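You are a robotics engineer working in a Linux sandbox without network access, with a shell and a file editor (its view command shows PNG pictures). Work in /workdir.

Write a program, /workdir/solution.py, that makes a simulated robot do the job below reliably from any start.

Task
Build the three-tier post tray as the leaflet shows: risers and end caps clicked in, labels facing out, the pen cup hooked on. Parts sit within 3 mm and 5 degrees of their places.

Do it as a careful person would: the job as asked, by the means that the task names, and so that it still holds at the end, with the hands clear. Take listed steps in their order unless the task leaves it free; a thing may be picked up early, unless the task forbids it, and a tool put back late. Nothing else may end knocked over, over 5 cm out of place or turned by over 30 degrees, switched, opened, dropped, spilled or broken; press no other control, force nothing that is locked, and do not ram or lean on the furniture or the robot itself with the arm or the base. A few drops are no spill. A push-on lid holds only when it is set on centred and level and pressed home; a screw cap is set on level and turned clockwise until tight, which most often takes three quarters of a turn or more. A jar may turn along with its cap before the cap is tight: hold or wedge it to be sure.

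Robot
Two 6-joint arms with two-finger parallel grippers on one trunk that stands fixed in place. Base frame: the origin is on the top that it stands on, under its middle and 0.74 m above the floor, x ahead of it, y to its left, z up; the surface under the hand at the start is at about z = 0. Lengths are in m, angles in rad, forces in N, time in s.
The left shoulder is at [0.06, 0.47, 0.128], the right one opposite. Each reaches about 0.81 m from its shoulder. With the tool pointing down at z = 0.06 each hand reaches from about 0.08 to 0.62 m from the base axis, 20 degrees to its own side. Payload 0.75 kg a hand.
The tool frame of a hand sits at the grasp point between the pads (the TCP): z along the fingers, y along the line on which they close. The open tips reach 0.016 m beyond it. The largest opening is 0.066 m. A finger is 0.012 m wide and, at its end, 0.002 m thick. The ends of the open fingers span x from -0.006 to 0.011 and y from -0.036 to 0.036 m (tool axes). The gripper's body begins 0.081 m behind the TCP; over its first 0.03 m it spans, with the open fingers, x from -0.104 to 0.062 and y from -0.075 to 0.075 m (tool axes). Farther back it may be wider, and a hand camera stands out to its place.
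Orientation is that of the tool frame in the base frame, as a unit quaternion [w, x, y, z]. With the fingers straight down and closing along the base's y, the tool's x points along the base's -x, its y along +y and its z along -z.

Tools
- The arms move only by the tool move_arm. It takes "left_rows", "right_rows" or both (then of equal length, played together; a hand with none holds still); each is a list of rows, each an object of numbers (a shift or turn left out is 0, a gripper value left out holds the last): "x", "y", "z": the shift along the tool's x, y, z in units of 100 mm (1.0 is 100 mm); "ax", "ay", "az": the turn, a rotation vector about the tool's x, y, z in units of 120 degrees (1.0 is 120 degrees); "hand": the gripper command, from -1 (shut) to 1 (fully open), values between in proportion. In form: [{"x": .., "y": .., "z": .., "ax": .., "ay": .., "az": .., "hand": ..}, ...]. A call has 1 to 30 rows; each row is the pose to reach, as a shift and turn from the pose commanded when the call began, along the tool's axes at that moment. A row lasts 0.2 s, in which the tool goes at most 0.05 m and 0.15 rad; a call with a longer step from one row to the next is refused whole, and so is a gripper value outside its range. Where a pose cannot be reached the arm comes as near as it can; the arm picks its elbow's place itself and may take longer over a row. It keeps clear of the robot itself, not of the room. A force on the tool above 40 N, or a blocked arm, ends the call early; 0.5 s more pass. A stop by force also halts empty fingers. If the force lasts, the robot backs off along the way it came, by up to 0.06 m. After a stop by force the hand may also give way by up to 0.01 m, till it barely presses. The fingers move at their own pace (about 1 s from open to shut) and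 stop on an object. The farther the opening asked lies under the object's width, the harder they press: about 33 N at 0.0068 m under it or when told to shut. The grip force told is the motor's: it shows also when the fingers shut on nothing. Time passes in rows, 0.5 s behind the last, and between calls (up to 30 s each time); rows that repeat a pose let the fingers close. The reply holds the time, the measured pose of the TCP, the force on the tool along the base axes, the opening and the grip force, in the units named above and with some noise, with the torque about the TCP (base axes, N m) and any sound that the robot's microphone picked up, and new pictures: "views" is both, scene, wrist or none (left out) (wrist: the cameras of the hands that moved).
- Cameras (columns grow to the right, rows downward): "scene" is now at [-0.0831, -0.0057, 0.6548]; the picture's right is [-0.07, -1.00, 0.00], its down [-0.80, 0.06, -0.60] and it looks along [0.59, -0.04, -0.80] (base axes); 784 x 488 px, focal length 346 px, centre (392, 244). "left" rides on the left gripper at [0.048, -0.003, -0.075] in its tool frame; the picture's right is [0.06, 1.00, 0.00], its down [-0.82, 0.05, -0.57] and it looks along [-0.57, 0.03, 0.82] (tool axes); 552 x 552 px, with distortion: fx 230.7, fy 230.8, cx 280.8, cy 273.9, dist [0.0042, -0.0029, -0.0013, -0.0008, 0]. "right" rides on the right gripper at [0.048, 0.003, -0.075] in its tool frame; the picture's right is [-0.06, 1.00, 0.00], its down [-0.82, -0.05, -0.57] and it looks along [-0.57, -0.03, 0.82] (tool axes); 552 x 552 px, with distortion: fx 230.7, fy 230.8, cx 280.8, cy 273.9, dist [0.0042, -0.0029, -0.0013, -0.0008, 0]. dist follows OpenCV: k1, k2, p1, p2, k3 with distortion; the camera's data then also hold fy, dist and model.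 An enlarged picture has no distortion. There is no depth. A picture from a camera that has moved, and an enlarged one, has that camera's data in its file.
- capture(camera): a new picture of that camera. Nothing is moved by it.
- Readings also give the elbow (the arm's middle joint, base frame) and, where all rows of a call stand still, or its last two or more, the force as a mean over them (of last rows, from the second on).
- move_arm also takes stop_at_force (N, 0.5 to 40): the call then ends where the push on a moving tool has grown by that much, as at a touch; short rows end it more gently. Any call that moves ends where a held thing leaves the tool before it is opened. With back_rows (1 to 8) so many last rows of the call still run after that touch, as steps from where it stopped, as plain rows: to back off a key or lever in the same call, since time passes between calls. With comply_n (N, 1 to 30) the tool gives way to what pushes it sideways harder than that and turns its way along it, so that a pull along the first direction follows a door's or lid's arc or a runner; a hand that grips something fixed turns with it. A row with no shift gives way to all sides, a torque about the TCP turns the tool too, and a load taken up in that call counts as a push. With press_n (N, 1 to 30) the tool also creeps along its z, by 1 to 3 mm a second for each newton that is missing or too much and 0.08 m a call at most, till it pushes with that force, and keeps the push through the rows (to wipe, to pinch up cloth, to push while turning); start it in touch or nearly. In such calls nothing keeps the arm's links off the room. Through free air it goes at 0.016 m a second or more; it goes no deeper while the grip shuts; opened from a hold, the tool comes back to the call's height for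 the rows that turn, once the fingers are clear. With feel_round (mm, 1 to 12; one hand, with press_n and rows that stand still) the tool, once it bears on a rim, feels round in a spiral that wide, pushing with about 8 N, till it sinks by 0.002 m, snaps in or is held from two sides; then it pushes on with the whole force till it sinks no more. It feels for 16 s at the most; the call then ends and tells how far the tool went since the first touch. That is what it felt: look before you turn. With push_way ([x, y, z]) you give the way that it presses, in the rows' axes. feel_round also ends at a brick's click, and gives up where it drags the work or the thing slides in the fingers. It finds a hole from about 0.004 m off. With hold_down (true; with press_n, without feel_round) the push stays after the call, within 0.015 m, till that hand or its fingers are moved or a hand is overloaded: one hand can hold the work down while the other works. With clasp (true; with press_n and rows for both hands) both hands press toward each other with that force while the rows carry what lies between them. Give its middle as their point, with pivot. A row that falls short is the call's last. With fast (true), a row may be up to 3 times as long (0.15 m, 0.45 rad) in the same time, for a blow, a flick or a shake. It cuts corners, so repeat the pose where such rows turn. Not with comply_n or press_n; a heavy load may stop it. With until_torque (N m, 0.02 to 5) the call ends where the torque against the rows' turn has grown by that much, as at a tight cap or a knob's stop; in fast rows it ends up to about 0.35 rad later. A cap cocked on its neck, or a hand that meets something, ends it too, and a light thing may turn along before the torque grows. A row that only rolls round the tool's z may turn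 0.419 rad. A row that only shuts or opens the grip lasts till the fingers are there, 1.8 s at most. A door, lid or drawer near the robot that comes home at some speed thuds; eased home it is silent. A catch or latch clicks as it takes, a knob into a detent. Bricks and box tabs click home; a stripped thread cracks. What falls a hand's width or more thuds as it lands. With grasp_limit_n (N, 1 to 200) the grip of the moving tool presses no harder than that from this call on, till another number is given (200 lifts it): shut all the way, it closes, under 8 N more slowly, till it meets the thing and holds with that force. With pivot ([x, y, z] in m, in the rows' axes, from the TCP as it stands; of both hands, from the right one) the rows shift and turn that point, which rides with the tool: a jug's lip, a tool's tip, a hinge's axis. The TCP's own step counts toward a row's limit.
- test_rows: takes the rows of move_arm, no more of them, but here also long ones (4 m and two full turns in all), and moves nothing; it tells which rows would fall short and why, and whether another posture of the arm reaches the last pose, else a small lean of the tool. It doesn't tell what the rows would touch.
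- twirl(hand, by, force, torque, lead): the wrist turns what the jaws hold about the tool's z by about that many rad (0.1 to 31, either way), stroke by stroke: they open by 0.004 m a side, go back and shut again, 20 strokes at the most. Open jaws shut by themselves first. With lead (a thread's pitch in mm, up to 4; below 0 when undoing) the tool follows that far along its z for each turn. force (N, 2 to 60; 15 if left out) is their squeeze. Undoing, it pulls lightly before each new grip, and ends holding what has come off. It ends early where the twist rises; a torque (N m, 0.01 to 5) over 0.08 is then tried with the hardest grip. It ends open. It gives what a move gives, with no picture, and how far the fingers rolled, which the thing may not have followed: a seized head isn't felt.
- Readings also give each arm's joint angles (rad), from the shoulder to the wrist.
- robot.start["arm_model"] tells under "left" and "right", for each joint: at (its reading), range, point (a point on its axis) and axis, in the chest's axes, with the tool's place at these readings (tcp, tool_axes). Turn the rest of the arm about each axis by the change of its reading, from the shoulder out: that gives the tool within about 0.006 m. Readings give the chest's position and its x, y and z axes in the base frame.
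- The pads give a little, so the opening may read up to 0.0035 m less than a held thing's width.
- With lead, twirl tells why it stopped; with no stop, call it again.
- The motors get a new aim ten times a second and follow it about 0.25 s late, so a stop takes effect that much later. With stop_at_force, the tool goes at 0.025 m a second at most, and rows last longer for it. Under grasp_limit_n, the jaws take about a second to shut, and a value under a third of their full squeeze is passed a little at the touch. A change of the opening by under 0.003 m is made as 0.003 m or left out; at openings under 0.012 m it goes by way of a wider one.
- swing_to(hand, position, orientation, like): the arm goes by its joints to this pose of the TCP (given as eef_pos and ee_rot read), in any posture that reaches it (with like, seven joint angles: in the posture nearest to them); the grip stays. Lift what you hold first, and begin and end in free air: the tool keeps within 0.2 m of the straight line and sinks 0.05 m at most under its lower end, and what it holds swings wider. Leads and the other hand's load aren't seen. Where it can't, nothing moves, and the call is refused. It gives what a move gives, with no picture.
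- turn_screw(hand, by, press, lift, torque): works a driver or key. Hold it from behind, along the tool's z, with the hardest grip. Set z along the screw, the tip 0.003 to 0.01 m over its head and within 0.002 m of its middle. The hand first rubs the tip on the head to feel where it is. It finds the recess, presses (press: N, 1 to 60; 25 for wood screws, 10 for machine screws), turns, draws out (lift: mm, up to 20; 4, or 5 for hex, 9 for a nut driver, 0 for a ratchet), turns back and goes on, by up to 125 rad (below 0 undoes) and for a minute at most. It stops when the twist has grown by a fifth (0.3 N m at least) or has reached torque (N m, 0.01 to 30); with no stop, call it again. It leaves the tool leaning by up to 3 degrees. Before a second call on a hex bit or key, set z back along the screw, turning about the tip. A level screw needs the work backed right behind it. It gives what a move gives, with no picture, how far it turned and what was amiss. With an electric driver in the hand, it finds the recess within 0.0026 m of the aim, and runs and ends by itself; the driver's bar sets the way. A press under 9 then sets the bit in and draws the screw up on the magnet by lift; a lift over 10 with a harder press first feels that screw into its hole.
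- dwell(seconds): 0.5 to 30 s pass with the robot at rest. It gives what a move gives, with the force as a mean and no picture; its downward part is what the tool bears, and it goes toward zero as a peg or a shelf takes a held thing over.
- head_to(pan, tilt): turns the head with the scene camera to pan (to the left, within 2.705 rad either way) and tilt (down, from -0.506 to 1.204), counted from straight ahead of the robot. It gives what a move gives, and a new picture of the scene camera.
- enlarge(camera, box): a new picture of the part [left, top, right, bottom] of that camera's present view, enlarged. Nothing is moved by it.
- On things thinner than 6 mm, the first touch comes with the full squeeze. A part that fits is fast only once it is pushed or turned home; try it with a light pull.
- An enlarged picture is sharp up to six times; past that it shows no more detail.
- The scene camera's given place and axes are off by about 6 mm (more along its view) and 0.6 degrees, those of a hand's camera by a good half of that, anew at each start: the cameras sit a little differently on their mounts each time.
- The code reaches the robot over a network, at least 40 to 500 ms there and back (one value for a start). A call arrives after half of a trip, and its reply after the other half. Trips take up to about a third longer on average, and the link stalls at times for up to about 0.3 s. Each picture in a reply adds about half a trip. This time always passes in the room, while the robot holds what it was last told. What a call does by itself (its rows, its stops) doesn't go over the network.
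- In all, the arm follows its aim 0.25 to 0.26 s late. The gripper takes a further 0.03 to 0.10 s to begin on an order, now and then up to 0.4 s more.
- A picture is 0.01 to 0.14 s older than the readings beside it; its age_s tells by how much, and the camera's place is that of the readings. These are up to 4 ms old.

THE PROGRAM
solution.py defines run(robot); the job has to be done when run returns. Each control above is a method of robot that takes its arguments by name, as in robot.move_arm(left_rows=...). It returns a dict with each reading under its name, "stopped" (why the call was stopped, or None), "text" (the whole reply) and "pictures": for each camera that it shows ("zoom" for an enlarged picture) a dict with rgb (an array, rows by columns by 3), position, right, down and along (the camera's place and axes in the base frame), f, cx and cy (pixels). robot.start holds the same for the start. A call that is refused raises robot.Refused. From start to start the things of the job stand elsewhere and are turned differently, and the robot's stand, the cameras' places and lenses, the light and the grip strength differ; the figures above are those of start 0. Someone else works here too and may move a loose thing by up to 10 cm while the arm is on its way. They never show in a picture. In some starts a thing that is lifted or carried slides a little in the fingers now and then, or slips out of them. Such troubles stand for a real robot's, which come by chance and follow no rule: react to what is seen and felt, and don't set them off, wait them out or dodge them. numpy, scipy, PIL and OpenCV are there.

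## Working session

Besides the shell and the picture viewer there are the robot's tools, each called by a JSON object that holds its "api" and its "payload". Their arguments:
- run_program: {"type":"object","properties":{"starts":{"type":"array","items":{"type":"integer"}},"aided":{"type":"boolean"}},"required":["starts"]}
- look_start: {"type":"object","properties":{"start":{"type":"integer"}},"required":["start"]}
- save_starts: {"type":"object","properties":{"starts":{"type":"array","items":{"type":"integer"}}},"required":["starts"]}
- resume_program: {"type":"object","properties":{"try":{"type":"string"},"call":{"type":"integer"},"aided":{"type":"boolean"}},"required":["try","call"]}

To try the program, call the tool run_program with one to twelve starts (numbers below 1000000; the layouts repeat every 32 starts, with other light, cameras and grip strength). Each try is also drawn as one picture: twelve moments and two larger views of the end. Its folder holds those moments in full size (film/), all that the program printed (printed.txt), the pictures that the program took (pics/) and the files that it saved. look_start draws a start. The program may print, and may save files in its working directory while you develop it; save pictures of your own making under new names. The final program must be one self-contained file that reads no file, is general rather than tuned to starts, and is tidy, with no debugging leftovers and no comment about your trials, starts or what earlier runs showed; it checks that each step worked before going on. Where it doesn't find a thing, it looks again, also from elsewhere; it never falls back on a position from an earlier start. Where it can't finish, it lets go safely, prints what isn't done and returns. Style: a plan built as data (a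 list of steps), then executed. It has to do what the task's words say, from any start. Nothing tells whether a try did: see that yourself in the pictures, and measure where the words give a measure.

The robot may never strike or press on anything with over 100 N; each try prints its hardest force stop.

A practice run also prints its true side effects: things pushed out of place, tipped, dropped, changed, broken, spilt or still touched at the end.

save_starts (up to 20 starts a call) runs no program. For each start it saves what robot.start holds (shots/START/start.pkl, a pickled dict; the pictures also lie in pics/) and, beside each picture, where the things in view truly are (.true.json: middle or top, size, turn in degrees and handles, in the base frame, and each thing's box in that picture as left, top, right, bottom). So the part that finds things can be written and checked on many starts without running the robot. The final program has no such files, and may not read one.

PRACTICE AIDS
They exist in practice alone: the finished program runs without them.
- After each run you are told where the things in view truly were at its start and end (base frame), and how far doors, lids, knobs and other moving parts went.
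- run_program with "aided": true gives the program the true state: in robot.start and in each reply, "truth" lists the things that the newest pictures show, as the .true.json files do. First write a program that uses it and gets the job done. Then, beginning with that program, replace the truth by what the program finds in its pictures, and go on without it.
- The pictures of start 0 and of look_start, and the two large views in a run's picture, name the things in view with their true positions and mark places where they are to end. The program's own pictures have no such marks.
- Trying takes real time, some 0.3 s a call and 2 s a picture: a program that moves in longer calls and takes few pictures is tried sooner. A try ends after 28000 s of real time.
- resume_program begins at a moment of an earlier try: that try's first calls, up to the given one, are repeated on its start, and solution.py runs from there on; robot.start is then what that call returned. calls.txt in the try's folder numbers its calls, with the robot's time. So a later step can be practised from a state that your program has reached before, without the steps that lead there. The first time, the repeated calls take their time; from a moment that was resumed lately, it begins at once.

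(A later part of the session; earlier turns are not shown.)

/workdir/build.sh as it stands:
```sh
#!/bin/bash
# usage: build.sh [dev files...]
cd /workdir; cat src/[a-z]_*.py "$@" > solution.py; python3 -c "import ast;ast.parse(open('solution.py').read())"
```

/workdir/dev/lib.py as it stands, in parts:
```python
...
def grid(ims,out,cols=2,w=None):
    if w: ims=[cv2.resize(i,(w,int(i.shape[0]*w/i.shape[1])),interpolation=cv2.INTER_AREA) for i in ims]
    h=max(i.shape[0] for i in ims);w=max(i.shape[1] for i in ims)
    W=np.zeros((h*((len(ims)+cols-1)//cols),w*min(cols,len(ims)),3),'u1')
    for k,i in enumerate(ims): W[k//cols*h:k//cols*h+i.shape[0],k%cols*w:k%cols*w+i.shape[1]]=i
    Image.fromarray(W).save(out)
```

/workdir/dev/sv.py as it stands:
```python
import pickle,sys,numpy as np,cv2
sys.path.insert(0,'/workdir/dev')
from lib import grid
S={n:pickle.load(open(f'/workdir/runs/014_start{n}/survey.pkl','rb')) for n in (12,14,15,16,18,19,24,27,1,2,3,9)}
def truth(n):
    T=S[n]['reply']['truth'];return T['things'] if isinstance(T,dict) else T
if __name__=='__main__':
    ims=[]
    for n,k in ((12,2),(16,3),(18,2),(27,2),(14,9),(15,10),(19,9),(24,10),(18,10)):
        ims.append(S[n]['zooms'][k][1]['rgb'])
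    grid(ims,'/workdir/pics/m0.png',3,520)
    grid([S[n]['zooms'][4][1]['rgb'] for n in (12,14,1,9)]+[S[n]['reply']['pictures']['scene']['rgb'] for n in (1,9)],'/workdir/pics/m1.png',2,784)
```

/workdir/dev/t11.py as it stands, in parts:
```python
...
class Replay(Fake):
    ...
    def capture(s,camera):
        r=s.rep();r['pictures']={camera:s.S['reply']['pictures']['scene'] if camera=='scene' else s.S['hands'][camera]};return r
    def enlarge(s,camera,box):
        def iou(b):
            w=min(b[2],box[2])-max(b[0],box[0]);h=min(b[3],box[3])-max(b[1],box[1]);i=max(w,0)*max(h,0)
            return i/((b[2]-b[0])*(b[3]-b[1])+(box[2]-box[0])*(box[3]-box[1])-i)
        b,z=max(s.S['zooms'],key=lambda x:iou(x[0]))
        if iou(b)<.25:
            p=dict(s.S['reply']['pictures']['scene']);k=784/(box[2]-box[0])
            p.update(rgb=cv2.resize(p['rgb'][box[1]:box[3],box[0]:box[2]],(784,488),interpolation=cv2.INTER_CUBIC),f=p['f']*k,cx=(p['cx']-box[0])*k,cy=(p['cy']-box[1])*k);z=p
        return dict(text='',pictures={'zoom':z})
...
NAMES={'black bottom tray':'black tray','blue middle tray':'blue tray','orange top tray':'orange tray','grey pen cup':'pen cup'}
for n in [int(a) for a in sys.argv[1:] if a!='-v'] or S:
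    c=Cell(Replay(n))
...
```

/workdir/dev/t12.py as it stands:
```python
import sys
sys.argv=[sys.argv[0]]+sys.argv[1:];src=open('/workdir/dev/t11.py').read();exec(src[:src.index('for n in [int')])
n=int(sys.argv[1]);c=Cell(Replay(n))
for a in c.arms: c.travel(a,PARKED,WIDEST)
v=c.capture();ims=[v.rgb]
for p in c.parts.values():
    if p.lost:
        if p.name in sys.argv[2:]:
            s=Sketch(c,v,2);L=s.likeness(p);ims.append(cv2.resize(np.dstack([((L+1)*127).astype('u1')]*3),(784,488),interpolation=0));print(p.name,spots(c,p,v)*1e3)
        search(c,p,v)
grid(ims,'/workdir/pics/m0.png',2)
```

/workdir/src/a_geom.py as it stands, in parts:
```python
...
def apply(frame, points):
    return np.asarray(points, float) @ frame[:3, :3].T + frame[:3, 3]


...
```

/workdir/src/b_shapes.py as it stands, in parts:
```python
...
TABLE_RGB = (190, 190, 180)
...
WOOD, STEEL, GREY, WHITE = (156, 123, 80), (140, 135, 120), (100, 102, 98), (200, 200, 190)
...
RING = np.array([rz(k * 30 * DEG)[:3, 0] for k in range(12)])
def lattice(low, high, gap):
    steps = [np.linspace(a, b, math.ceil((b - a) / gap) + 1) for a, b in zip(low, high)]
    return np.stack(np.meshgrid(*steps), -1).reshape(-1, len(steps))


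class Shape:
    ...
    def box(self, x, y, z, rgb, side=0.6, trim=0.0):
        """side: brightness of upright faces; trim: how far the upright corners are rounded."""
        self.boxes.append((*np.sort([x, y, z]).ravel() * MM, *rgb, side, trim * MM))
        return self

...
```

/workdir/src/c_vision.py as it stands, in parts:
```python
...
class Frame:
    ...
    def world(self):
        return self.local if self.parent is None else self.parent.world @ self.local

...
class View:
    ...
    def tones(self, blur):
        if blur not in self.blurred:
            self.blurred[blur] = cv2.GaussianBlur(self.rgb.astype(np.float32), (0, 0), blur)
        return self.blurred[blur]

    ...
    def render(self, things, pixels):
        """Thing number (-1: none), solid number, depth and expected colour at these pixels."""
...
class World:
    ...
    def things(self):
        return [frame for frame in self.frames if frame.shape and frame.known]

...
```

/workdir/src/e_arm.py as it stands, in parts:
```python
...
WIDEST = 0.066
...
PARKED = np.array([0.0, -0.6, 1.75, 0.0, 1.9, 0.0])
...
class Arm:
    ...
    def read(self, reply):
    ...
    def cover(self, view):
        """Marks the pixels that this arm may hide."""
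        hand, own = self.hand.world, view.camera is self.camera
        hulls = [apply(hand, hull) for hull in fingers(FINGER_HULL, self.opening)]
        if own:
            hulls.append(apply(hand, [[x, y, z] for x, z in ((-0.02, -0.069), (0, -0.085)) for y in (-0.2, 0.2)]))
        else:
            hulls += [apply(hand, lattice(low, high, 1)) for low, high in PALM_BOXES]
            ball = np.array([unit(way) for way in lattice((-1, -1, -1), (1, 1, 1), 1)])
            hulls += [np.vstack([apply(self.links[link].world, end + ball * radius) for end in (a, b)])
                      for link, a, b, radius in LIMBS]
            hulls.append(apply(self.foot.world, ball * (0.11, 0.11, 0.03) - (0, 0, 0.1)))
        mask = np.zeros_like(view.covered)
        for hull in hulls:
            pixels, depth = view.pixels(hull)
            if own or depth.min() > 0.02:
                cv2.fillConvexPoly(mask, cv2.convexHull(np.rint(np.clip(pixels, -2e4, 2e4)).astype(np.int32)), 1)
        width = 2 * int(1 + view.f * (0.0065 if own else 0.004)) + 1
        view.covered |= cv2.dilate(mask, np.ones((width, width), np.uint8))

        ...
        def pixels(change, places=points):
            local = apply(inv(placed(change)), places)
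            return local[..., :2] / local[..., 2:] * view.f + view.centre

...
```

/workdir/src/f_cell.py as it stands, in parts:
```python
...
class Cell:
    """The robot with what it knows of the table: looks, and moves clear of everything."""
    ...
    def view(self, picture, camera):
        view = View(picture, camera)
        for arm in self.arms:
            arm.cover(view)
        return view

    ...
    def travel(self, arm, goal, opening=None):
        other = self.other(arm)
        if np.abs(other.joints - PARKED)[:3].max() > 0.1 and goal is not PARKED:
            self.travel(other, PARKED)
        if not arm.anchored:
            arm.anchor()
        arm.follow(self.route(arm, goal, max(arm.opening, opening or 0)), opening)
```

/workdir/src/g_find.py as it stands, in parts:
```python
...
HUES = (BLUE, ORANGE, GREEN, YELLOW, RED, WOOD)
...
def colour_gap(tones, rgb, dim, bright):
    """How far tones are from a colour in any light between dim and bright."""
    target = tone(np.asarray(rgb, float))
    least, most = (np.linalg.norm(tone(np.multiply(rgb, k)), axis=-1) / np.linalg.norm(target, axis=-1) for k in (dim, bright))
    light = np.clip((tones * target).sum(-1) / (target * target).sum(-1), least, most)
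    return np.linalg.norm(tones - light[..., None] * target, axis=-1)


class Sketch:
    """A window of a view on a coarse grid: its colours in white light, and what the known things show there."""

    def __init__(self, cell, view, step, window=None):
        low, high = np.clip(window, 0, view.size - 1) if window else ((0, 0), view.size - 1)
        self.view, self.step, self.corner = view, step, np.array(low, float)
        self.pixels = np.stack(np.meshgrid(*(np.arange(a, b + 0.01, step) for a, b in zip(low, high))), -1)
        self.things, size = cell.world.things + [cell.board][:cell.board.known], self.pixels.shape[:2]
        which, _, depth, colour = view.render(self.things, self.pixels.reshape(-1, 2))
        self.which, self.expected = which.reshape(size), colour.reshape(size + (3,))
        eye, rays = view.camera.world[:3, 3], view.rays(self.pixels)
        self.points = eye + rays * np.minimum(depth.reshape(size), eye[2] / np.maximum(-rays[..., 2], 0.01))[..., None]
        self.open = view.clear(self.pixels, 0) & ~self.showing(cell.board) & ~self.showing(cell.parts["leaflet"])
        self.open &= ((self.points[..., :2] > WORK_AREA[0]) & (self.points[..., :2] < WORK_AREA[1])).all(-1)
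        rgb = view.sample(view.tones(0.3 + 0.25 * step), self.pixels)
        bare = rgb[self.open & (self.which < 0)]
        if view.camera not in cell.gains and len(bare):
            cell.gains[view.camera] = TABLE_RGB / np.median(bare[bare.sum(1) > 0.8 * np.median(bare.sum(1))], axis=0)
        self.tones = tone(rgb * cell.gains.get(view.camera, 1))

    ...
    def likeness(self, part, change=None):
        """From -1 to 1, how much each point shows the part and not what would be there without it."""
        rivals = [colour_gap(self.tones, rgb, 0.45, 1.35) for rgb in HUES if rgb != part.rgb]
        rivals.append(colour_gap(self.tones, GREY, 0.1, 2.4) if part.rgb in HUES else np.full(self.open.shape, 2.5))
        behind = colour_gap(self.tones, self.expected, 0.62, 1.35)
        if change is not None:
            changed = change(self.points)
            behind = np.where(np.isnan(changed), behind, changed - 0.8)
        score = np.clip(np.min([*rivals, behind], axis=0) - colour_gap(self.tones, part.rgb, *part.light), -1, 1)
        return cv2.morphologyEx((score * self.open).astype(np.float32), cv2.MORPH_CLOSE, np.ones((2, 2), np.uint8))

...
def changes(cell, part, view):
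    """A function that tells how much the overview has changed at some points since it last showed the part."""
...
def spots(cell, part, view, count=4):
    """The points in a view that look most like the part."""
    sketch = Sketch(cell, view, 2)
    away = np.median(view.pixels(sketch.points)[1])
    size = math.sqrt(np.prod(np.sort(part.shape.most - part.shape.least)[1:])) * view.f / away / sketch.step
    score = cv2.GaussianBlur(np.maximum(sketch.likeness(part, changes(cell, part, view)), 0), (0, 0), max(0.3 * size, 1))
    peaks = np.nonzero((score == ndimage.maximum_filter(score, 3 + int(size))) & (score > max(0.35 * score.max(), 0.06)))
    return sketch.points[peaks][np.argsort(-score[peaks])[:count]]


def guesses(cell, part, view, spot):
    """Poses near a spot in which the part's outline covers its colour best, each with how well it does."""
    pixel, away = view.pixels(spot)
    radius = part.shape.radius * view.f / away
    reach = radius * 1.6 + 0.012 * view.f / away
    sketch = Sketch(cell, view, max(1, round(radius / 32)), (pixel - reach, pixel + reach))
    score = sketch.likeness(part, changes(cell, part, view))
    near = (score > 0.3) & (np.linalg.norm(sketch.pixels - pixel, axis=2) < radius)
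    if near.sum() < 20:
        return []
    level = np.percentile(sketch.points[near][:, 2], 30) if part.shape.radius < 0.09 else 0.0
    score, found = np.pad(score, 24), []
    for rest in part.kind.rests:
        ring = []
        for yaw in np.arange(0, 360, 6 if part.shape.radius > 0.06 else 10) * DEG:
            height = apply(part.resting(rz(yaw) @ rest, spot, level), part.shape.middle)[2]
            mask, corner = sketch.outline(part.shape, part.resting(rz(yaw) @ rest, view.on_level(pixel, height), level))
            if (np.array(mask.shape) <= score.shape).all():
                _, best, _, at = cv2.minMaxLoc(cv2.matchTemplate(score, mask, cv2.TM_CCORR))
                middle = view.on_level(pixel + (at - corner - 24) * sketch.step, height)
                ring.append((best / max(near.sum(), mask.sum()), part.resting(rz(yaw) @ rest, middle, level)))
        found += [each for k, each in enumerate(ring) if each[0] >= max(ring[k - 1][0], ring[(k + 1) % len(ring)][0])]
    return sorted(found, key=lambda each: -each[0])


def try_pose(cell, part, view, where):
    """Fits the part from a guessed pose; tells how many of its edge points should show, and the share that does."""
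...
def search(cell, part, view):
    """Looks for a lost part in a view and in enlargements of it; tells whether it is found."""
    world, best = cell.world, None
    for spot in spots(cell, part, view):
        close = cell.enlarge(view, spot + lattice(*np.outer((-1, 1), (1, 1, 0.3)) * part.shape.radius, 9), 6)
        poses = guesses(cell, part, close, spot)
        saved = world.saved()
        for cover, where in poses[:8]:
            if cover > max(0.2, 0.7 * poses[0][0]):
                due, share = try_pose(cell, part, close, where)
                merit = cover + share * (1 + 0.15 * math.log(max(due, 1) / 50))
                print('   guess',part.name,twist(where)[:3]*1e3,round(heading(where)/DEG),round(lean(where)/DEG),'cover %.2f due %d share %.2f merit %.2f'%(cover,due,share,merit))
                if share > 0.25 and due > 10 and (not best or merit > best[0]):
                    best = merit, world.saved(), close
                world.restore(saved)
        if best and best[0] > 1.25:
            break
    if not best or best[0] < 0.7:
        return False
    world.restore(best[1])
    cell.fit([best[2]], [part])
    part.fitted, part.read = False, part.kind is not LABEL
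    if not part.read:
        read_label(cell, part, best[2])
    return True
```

View /workdir/pics/m0.png

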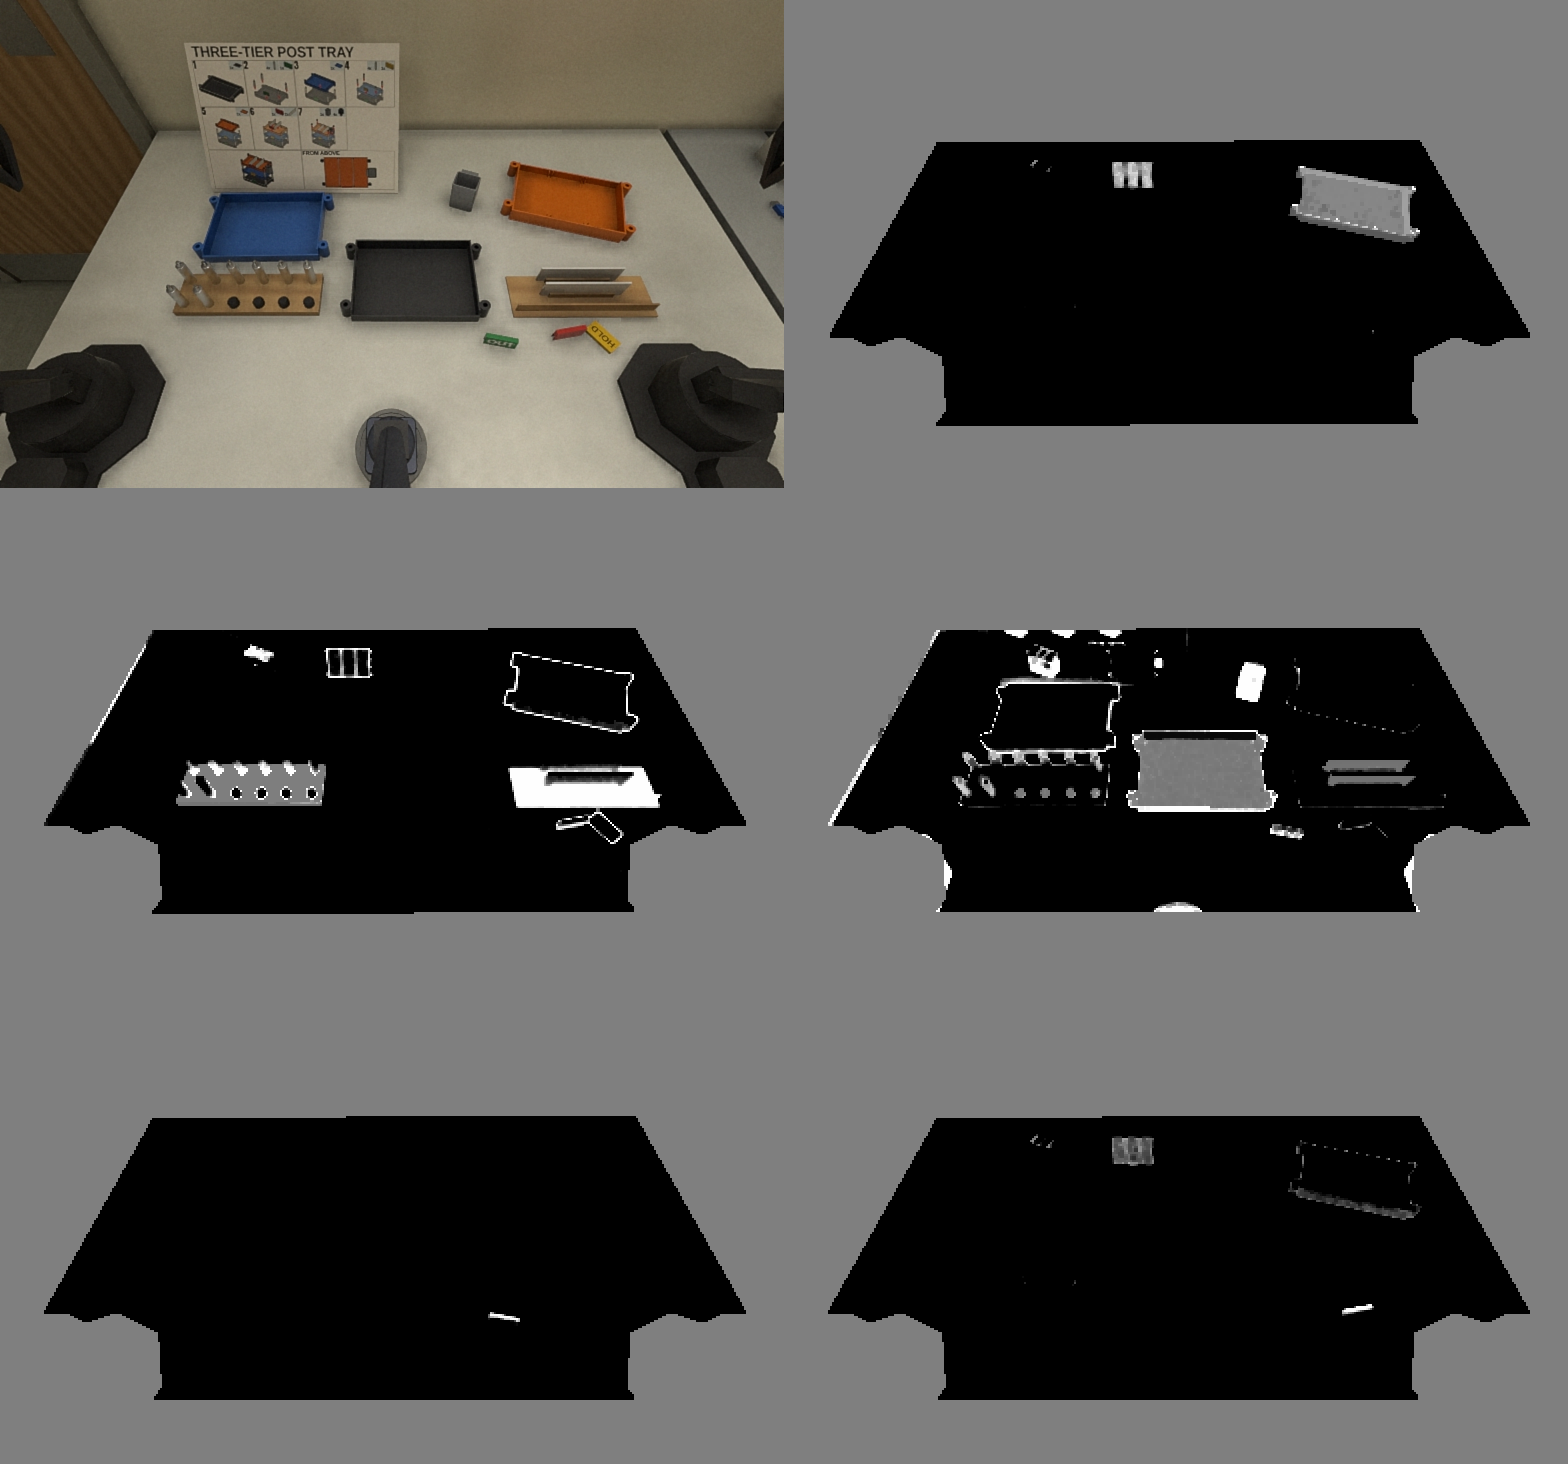

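```bash
cd /workdir && python3 - <<'E'
def sub(f,a,b,n=1):
    s=open(f).read();assert s.count(a)>=1,(f,a);open(f,'w').write(s.replace(a,b) if n==0 else s.replace(a,b,n))
f='src/g_find.py'
sub(f,'''class Sketch:''','''def hue_gap(tones, rgb, dim=0.45, bright=1.35):
    """The same, allowing for the sheen that makes a colour paler at a glancing view."""
    return np.min([colour_gap(tones, np.multiply(rgb, 1 - sheen) + 130 * sheen, dim, bright) + sheen
                   for sheen in (0, 0.2, 0.4)[:1 if rgb == WOOD else 3]], axis=0)


class Sketch:''')
sub(f,"rivals = [colour_gap(self.tones, rgb, 0.45, 1.35) for","rivals = [hue_gap(self.tones, rgb) for")
sub(f,"- colour_gap(self.tones, part.rgb, *part.light), -1, 1)","- hue_gap(self.tones, part.rgb, *part.light), -1, 1)")
sub(f,"[:1 if rgb == WOOD else 3]","[:3 if rgb in HUES[:-1] else 1]")
sub(f,'''        score = np.clip(np.min([*rivals, behind], axis=0) - hue_gap(self.tones, part.rgb, *part.light), -1, 1)
        return cv2.morphologyEx((score * self.open).astype(np.float32), cv2.MORPH_CLOSE, np.ones((2, 2), np.uint8))
''','''        score = np.clip(2 * (np.min([*rivals, behind], axis=0) - hue_gap(self.tones, part.rgb, *part.light)), -1, 1)
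        return (score * self.open).astype(np.float32)
''')
sub(f,'''    near = (score > 0.3)''','''    score = cv2.morphologyEx(cv2.medianBlur(score, 3), cv2.MORPH_CLOSE, np.ones((5, 5), np.uint8))
    near = (score > 0.3)''')
sub(f,"score = cv2.GaussianBlur(np.maximum(sketch.likeness(part, changes(cell, part, view)), 0), (0, 0), max(0.3 * size, 1))",
"score = cv2.GaussianBlur(np.maximum(sketch.likeness(part, changes(cell, part, view)), 0), (0, 0), max(0.3 * size, 1))")
sub('src/e_arm.py',"ball * (0.11, 0.11, 0.03) - (0, 0, 0.1)","ball * (0.14, 0.14, 0.02) - (0, 0, 0.11)")
E
./build.sh; python3 dev/t12.py 14 leaflet "green label" "red label" "pen cup" "yellow label"; python3 dev/t11.py -v 14 | cut -c1-250
```

```text
leaflet [[ 596.9  109.5    0. ]
 [ 394.6 -439.2   26.5]]
pen cup [[ 530.7 -163.7    0. ]
 [ 576.2  310.5    0. ]
 [  50.9    0.6    0. ]]
green label [[ 181.5 -188.1    0. ]]
yellow label [[ 188.8 -365.4    0. ]]
red label [[ 192.8 -310.1    0. ]]
   guess blue tray [424.6 263.6   0. ] 90 0 cover 0.92 due 526 share 0.34 merit 1.38
   guess blue tray [418.8 257.9   0. ] -90 0 cover 0.87 due 527 share 0.53 merit 1.59
   guess orange tray [ 498.5 -382.7    0. ] 72 0 cover 0.79 due 536 share 0.58 merit 1.57
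   guess orange tray [ 498.5 -382.7    0. ] -108 0 cover 0.70 due 534 share 0.32 merit 1.13
   guess black tray [293.9 -41.2   3. ] 90 0 cover 0.90 due 518 share 0.52 merit 1.60
   guess black tray [293.9 -41.2   3. ] -90 0 cover 0.85 due 518 share 0.77 merit 1.88
   guess leaflet [528.  197.4   0. ] 0 30 cover 0.82 due 230 share 0.13 merit 0.99
   guess leaflet [ 362.9 -489.1   12.7] 160 30 cover 0.74 due 67 share 0.57 merit 1.33
   guess rack [269.6 263.7   0. ] 0 0 cover 0.87 due 587 share 0.71 merit 1.85
   guess rack [269.6 263.7   0. ] 180 0 cover 0.87 due 570 share 0.46 merit 1.50
   guess stand [ 241.6 -348.3    0. ] 180 0 cover 0.46 due 668 share 0.47 merit 1.11
   guess stand [ 275.4 -348.3    0. ] 0 0 cover 0.46 due 604 share 0.80 merit 1.55
   guess pen cup [ 545.1 -169.8   21.3] 160 90 cover 0.91 due 193 share 0.21 merit 1.16
   guess pen cup [ 473.2 -144.    23.4] 160 83 cover 0.86 due 161 share 0.19 merit 1.08
   guess pen cup [ 497.7 -153.     0. ] -20 0 cover 0.85 due 179 share 0.41 merit 1.34
   guess pen cup [ 539.5 -168.1   23.4] -20 83 cover 0.85 due 193 share 0.15 merit 1.02
   guess pen cup [ 472.7 -148.2   25.5] 80 90 cover 0.85 due 154 share 0.18 merit 1.06
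   guess pen cup [ 472.  -146.6   25.5] -110 90 cover 0.84 due 160 share 0.13 merit 0.99
   guess pen cup [ 497.1 -153.7   70. ] 160 180 cover 0.84 due 137 share 0.41 merit 1.31
   guess pen cup [ 497.8 -156.4   70. ] -110 180 cover 0.82 due 178 share 0.27 merit 1.15
   guess green label [ 171.3 -183.3    0. ] 80 0 cover 0.75 due 122 share 0.79 merit 1.65
   guess green label [ 171.3 -183.3    0. ] -100 0 cover 0.75 due 122 share 0.79 merit 1.65
   guess green label [ 171.3 -183.3   28. ] 80 180 cover 0.75 due 192 share 0.50 merit 1.35
   guess green label [ 171.3 -183.3   28. ] -100 180 cover 0.75 due 192 share 0.50 merit 1.35
   ink 0.41 2.39
   guess yellow label [ 177.5 -359.2   28. ] 30 180 cover 0.86 due 151 share 0.27 merit 1.18
   guess yellow label [ 177.5 -359.2   28. ] -150 180 cover 0.86 due 151 share 0.27 merit 1.18
   guess yellow label [ 177.5 -359.2    0. ] 30 0 cover 0.86 due 94 share 0.44 merit 1.34
   guess yellow label [ 177.5 -359.2    0. ] -150 0 cover 0.86 due 94 share 0.44 merit 1.34
   guess yellow label [ 173.5 -354.4    4. ] 40 90 cover 0.77 due 145 share 0.40 merit 1.23
   guess yellow label [ 173.5 -354.4    4. ] -140 90 cover 0.77 due 145 share 0.40 merit 1.23
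   guess yellow label [ 191.5 -375.9    4. ] -140 90 cover 0.77 due 103 share 0.54 merit 1.37
   guess yellow label [ 191.5 -375.9    4. ] 40 90 cover 0.77 due 103 share 0.54 merit 1.37
   ink 0.82 3.03
   guess red label [ 186.8 -304.2    0. ] 100 0 cover 0.71 due 115 share 0.60 merit 1.39
   guess red label [ 186.8 -304.2    0. ] -80 0 cover 0.71 due 115 share 0.60 merit 1.39
   guess red label [ 186.8 -304.2   28. ] 100 180 cover 0.71 due 173 share 0.38 merit 1.16
   guess red label [ 186.8 -304.2   28. ] -80 180 cover 0.71 due 173 share 0.38 merit 1.16
   ink 0.29 1.09
14 6s bla [ 6.4  2.4 -0.4] 0; blu [ 5.3  4.2 -0.4] 0; ora [7.7 2.5 0.3] 0; gre [ 6.9  2.  -1.5] 0; yel [6.2 2.4 1.8] 0 lean 90/90; red [ 6.5  1.8 -0.2] 0; pen [-3.   7.2  1.8] -179 [('leaflet', array([ 361.5, -496.3]), 163), ('rack', array([263.7, 26
```

View /workdir/pics/m0.png

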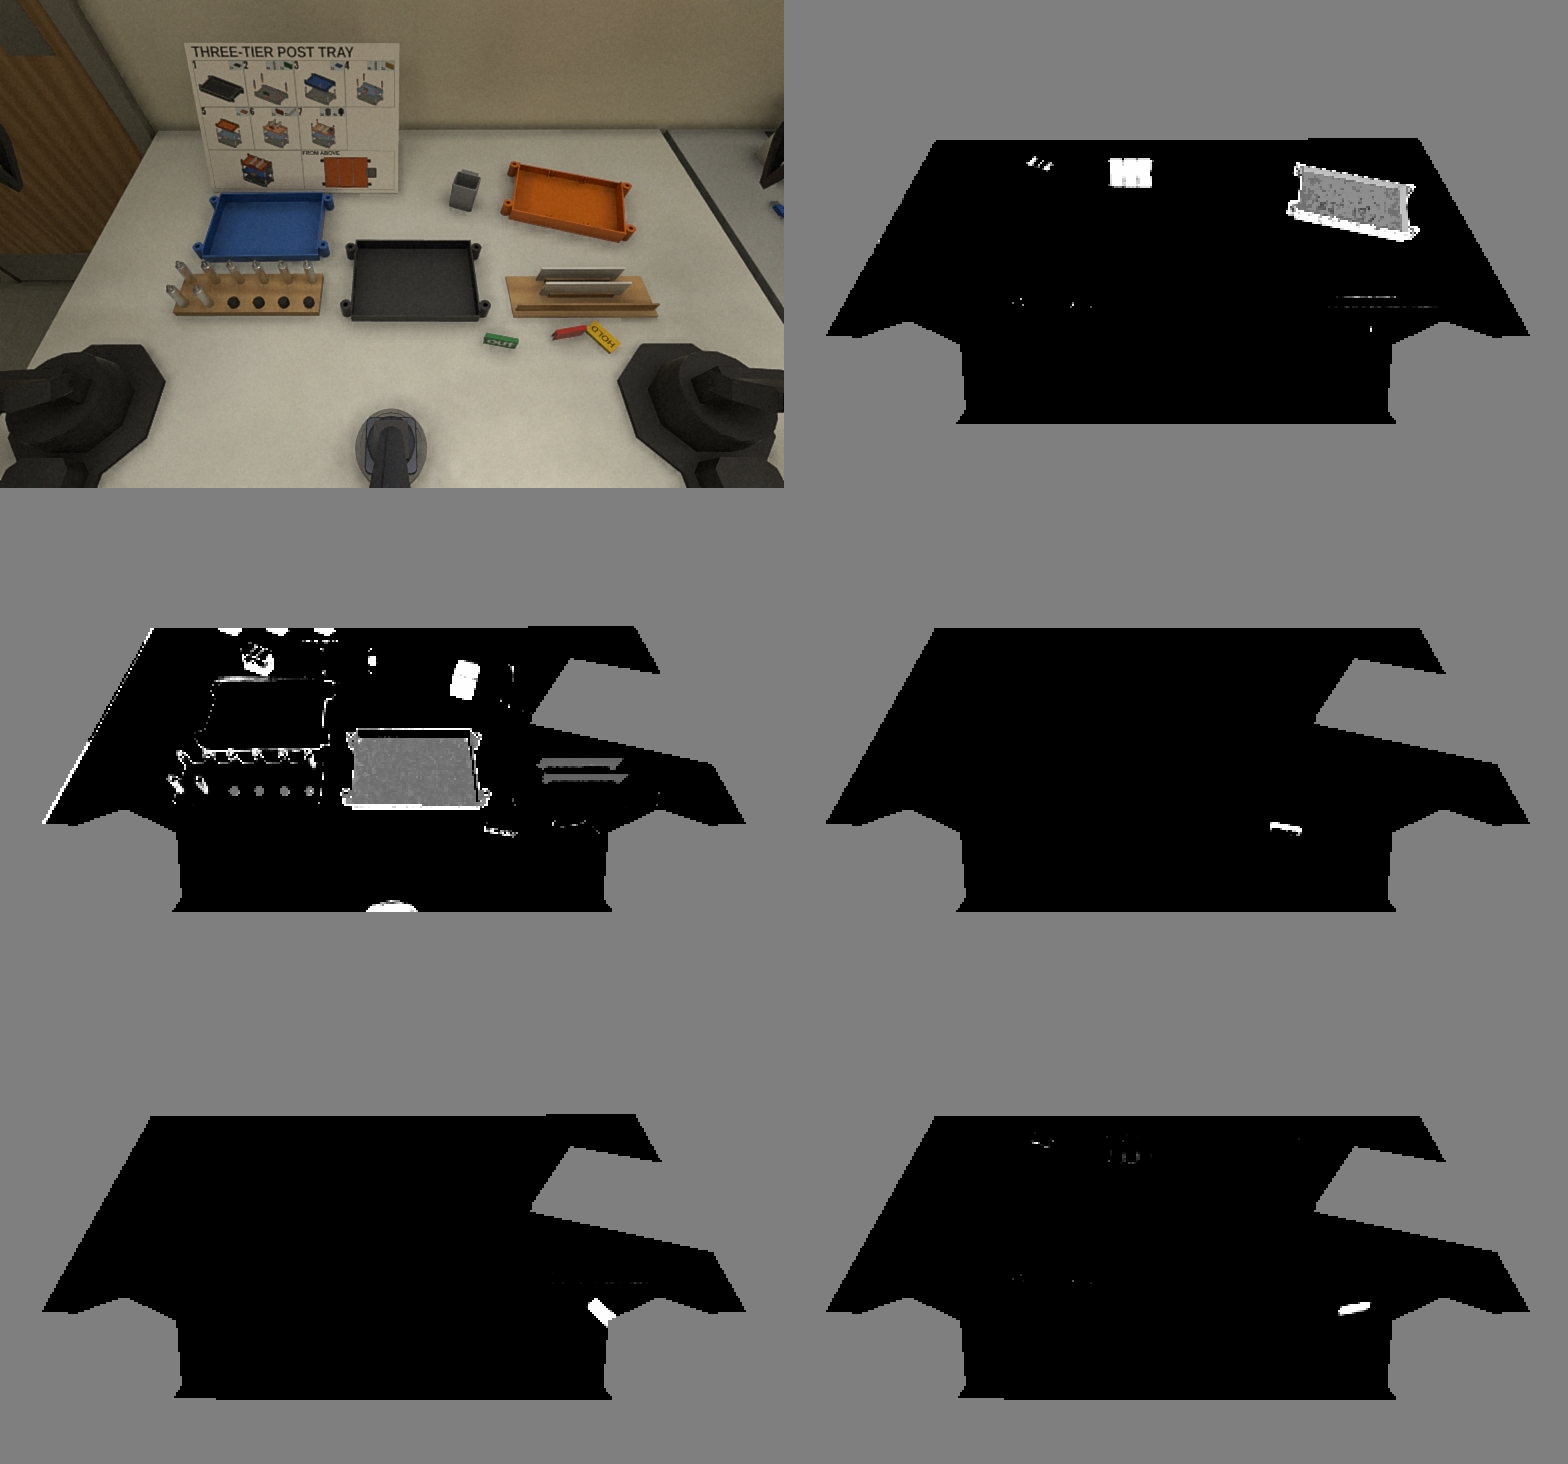

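```bash
cd /workdir && python3 - <<'E'
def sub(f,a,b,n=1):
    s=open(f).read();assert s.count(a)>=1,(f,a);open(f,'w').write(s.replace(a,b) if n==0 else s.replace(a,b,n))
f='src/g_find.py'
sub('src/e_arm.py',"hulls.append(apply(self.foot.world, ball * (0.14, 0.14, 0.02) - (0, 0, 0.11)))","hulls.append(apply(self.foot.world, np.vstack([RING * 0.112 - (0, 0, z) for z in (0.128, 0.11)])))")
sub(f,'''        behind = colour_gap(self.tones, self.expected, 0.62, 1.35)
''','''        behind = colour_gap(self.tones, TABLE_RGB, 0.62, 1.35)
        for number in np.unique(self.which[self.open & (self.which >= 0)]):
            thing, at = self.things[number], ndimage.binary_dilation(self.which == number, np.ones((3, 3)))
            behind[at] = np.minimum(behind[at], hue_gap(self.tones[at], thing.rgb, *thing.light) - 0.15)
''')
sub(f,'''        which, _, depth, colour = view.render(self.things, self.pixels.reshape(-1, 2))
        self.which, self.expected = which.reshape(size), colour.reshape(size + (3,))
''','''        which, _, depth, _ = view.render(self.things, self.pixels.reshape(-1, 2))
        self.which = which.reshape(size)
''')
sub(f,'''        found += [each for k, each in enumerate(ring) if each[0] >= max(ring[k - 1][0], ring[(k + 1) % len(ring)][0])]
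''','''        peaks = [each for k, each in enumerate(ring) if each[0] >= max(ring[k - 1][0], ring[(k + 1) % len(ring)][0])]
        found += sorted(peaks, key=lambda each: -each[0])[:5]
''')
sub(f,"for cover, where in poses[:8]:","for cover, where in poses:")
E
./build.sh; python3 dev/t11.py -v 14 | grep -E "cup|leaf|^14" | cut -c1-350
cat > dev/t13.py <<'E'
import sys
src=open('/workdir/dev/t11.py').read();exec(src[:src.index('for n in [int')])
import __main__;__main__.Edges=Edges
ims=[]
for a in sys.argv[1:]:
    n,name=a.split(':');n=int(n);c=Cell(Replay(n))
    for a in c.arms: c.travel(a,PARKED,WIDEST)
    v=c.capture()
    for p in c.parts.values():
        if p.lost:
            ok=search(c,p,v)
            if p.name==name:
                if not ok:
                    sp=spots(c,p,v)[0];z=c.enlarge(v,sp+lattice(*np.outer((-1, 1), (1, 1, 0.3)) * p.shape.radius, 9),6);try_pose(c,p,z,guesses(c,p,z,sp)[0][1])
                z=c.enlarge(v,apply(p.world,p.shape.corners),6);im=_o(z,c.world.things,up=2)
                px=z.pixels(p.middle)[0]*2;r=int(p.shape.radius*z.f/z.pixels(p.middle)[1]*2.6)
                ims.append(cv2.resize(cv2.getRectSubPix(im,(2*r,2*r),tuple(px)),(500,500)));break
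grid(ims,'/workdir/pics/m0.png',3)
E
python3 dev/t13.py 14:leaflet 9:leaflet 12:leaflet "14:pen cup" "9:pen cup" "14:yellow label"
```

```text
   guess leaflet [528.  197.4   0. ] 0 30 cover 0.82 due 230 share 0.13 merit 0.99
14 leaflet NOT FOUND
   guess pen cup [ 545.3 -170.5   21.3] 160 90 cover 0.91 due 193 share 0.21 merit 1.16
   guess pen cup [ 473.4 -144.7   23.4] 160 83 cover 0.86 due 161 share 0.20 merit 1.10
   guess pen cup [ 497.9 -153.7    0. ] -20 0 cover 0.86 due 179 share 0.41 merit 1.34
   guess pen cup [ 472.9 -148.9   25.5] 80 90 cover 0.85 due 154 share 0.18 merit 1.06
   guess pen cup [ 539.7 -168.8   23.4] -20 83 cover 0.85 due 193 share 0.15 merit 1.03
   guess pen cup [ 472.2 -147.2   25.5] -110 90 cover 0.84 due 160 share 0.14 merit 1.00
   guess pen cup [ 497.3 -154.4   70. ] 160 180 cover 0.84 due 137 share 0.41 merit 1.31
   guess pen cup [ 498. -157.   70.] -110 180 cover 0.82 due 178 share 0.27 merit 1.15
   guess pen cup [ 544.3 -164.4   25.5] -100 90 cover 0.82 due 214 share 0.08 merit 0.92
   guess pen cup [ 479.5 -146.5   21.3] -20 90 cover 0.82 due 163 share 0.34 merit 1.22
   guess pen cup [ 545.1 -167.5   25.5] 70 90 cover 0.82 due 206 share 0.20 merit 1.06
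   guess pen cup [ 499.1 -152.7    0. ] 70 0 cover 0.78 due 225 share 0.34 merit 1.20
   guess pen cup [ 501.1 -152.9   70. ] 70 180 cover 0.77 due 203 share 0.29 merit 1.12
   guess pen cup [ 497.9 -153.7   70. ] -20 180 cover 0.76 due 166 share 0.31 merit 1.12
   guess pen cup [ 496.1 -156.8    0. ] -110 0 cover 0.76 due 174 share 0.23 merit 1.03
   guess pen cup [ 497.3 -154.4    0. ] 160 0 cover 0.75 due 188 share 0.57 merit 1.44
14 6s bla [ 6.6  1.3 -0.5] 0; blu [ 5.8  3.  -0.4] 0; ora [7.6 1.1 0.3] 0; gre [ 6.9  1.  -1.6] 0; yel [4.9 2.7 4.4] 0 lean 89/90; red [ 6.4  0.7 -0.2] 0; pen [5.5 2.5 1.7] 0 [('leaflet', array([0., 0.]), 0), ('rack', array([264.1, 262.1]), 0), ('stand', array([ 280.7, -349.1]), 0)]
```

View /workdir/pics/m0.png

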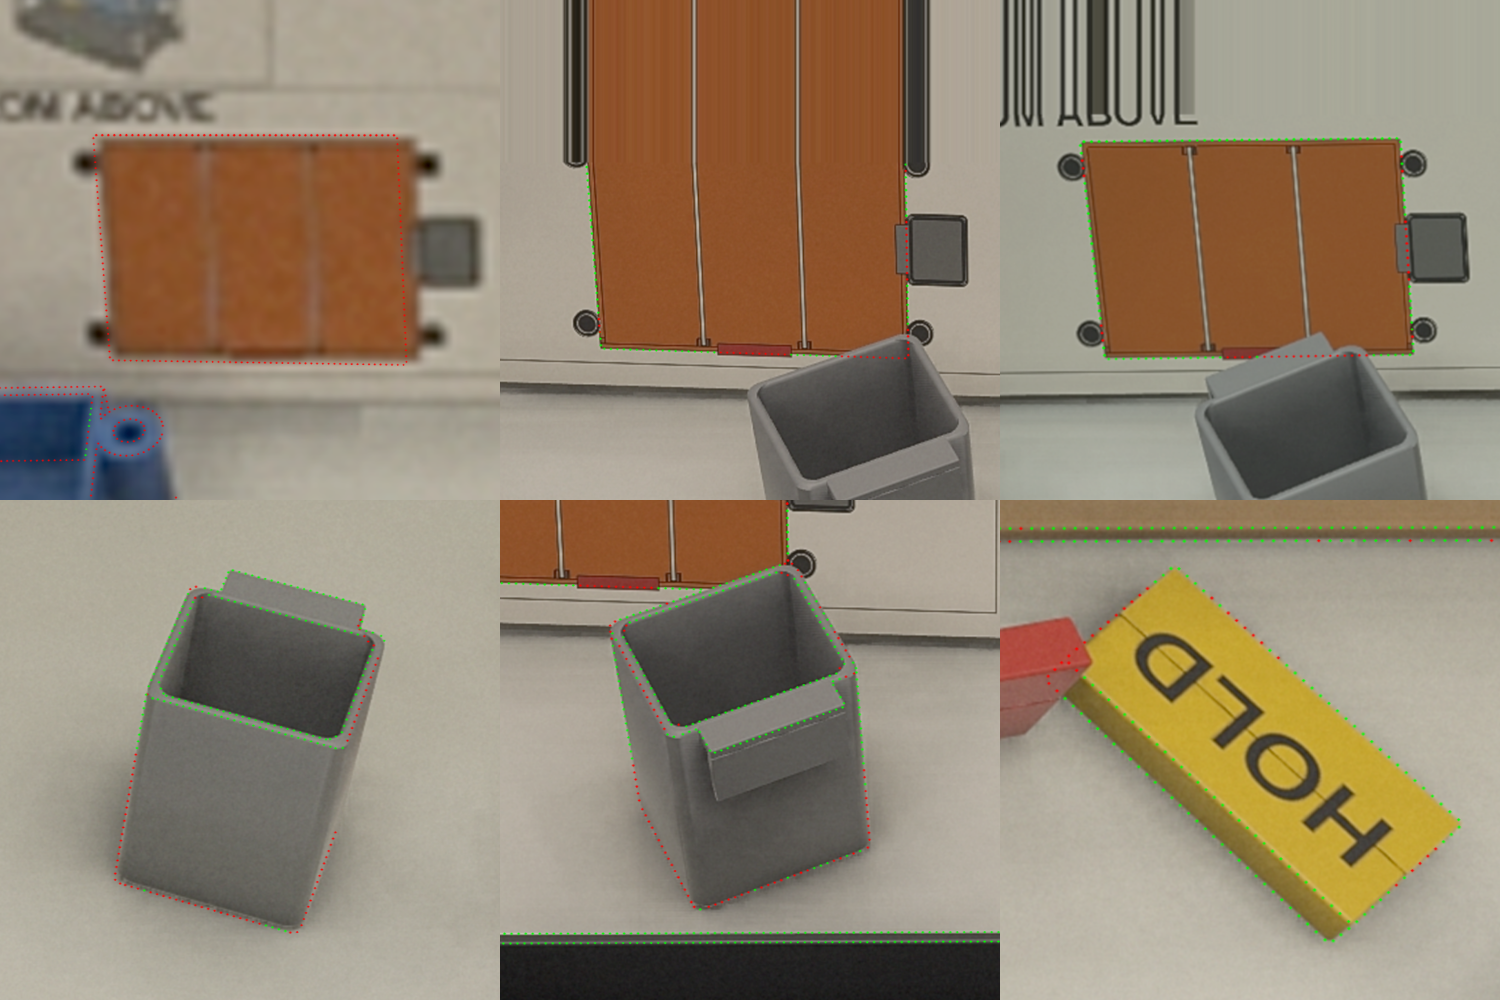

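```bash
cd /workdir && python3 - <<'E'
s=open('dev/t11.py').read()
s=s.replace("""        if iou(b)<.25:
""","""        def inside(b): return b[0]<=box[0]+25 and b[2]>=box[2]-25 and b[1]<=box[1]+15 and b[3]>=box[3]-15
        ins=[x for x in s.S['zooms'] if inside(x[0])]
        if ins: b,z=min(ins,key=lambda x:x[0][2]-x[0][0])
        elif iou(b)<.25:
""")
open('dev/t11.py','w').write(s)
E
python3 dev/t11.py | cut -c1-380
```

```text
12 6s bla [ 5.8  3.8 -0.8] 0; blu [ 2.3  5.7 -0.6] 0; ora [ 9.5  4.3 -0. ] 1; gre [ 7.4  1.4 -2.4] 1 unread; yel [9.1 1.4 1.4] 0; red [ 7.   5.4 -0.3] 0; pen [ 6.4  6.5 -2. ] 0 [('leaflet', array([479.5, 256.5]), 3), ('rack', array([210.3, 362.9]), 1), ('stand', array([ 232. , -247.6]), 1)]
14 7s bla [ 6.1  1.3 -0.5] 0; blu [ 5.2  2.9 -0.5] 0; ora [7.2 1.1 0.2] 0; gre [ 6.5  0.9 -1.5] 0; yel [4.5 2.6 4.4] 0 lean 89/90; red [ 6.   0.7 -0.1] 0; pen [5.  2.4 1.6] 0 [('leaflet', array([517.6, 196. ]), -1), ('rack', array([263.6, 262. ]), 0), ('stand', array([ 280.3, -349.2]), 0)]
15 green label NOT FOUND
15 8s bla [14.8  1.  -0.5] 0; blu [14.6  1.4 -0.5] 0; ora [16.   0.3 -0.2] 0; yel [14.9 -0.1 -0.3] 0; red [16.   0.1  6.6] 176 lean 7/90; pen [12.9  0.7  2.3] 0 [('leaflet', array([529.5, 201.2]), 0), ('rack', array([272.4, 310.9]), 0), ('stand', array([ 289. , -300.3]), 0)]
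16 leaflet NOT FOUND
16 green label NOT FOUND
16 7s bla [ 7.6  2.1 -0.5] 0; blu [ 5.9  3.2 -0.4] 0; ora [9.2 2.3 0.2] 0; yel [ 9.1  0.9 -0. ] 0; red [6.6 2.3 2.8] 0 unread; pen [ 7.9  3.1 -0.1] 0 [('leaflet', array([0., 0.]), 0), ('rack', array([263.7, 262.3]), 0), ('stand', array([ 282.5, -348.7]), 0)]
18 green label NOT FOUND
18 9s bla [ 6.6 -5.9 -0.3] 0; blu [ 8.3 -6.3 -0.7] 0; ora [ 5.9 -7.6  0.2] 0; yel [ 6.6 -7.3 -0.3] 0; red [ 6.8 -6.9 -3.7] 0 lean 8/10; pen [10.4 -5.9 -3.3] 0 [('leaflet', array([526.8, 201.2]), 2), ('rack', array([266.3, 304.3]), 0), ('stand', array([ 278.8, -306.6]), 0)]
19 8s bla [-4.2  1.8 -0.7] 0; blu [-2.7  2.2 -0.5] 0; ora [-5.2 -0.5 -0. ] 0; gre [-5.2  1.8 -1. ] 0; yel [-7.7  2.1  2. ] -179 lean 89/90; red [-6.2  1.3 -0.5] 0; pen [-6.6  1.3  2.5] 0 [('leaflet', array([518.3, 229. ]), 1), ('rack', array([255.3, 312.2]), 0), ('stand', array([ 267.3, -299.1]), 0)]
24 9s bla [-2.9 13.1 -0.6] 0; blu [-4.9 14.3 -0.7] 0; ora [ 0.  13.5  0.5] 0; gre [-2.6 13.2  0. ] 1 lean 5/0; yel [-2.9 12.4 -0.1] 0; red [-2.8 13.4  0.9] 0 lean 89/90; pen [-4.7 13.9  2.1] 0 [('leaflet', array([515.6, 182.9]), 1), ('rack', array([253.4, 273.1]), 0), ('stand', array([ 272.9, -337.7]), 0)]
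27 green label NOT FOUND
27 8s bla [ 5.3  5.9 -0.4] 0; blu [ 4.7  7.2 -0.6] 0; ora [ 6.6  5.6 -0.1] 0; yel [5.5 5.3 1.1] 0; red [5.6 4.8 0.2] 0; pen [4.  5.8 1.8] 0 [('leaflet', array([525.8, 284. ]), -1), ('rack', array([263. , 365.6]), 0), ('stand', array([ 279.3, -245. ]), 0)]
1 8s bla [ 3.6  1.2 -0.6] 0; blu [ 4.9  1.9 -0.6] 0; ora [3.2 0.2 0. ] 0; gre [ 2.8  0.3 -1.1] 0; yel [ 3.7  0.4 -0.2] 179 unread; red [ 3.5  1.2 -1.4] 0; pen [ 6.4  2.2 -0.8] 0 [('leaflet', array([514.2, 287.6]), 3), ('rack', array([262.8, 411.4]), 0), ('stand', array([ 276.3, -199.3]), 0)]
2 7s bla [-8.3 -0.1 -0.7] 0; blu [-7.   0.1 -0.5] 0; ora [-7.8 -2.2 -0. ] 0; gre [-8.8 -0.7 -0.6] 0; yel [-9.  -0.2  0.9] 0; red [-9.4 -0.   1.4] 0; pen [-7.1 -1.2 -1.1] 0 [('leaflet', array([515.5, 112.9]), 1), ('rack', array([250.6, 260.2]), 0), ('stand', array([ 264.8, -350.9]), 0)]
3 7s bla [ 6.1  0.4 -0.5] 0; blu [ 8.  -0.4 -0.6] 0; ora [ 4.  -1.6  0.1] 0; gre [ 3.6 -0.  -0.6] 0; yel [ 5.   1.2 -0.1] 0; red [ 2.6 -0.7 -0.4] 0; pen [4.9 0.  1.3] 0 [('leaflet', array([525.5, 180.3]), 2), ('rack', array([266.4, 260.6]), 0), ('stand', array([ 277.4, -350.5]), 0)]
9 8s bla [ 1.   2.8 -0.5] 0; blu [ 1.1  3.2 -0.5] 0; ora [ 1.5  1.1 -0. ] 0; gre [ 0.8  1.  -0.9] 0; yel [0.2 2.1 0.5] 0; red [ 1.2  2.7 -1.7] 0; pen [ 2.3  2.7 -1.9] 0 [('leaflet', array([523.8, 232.8]), 0), ('rack', array([259.3, 362.6]), 0), ('stand', array([ 274.2, -248.2]), 0)]
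```

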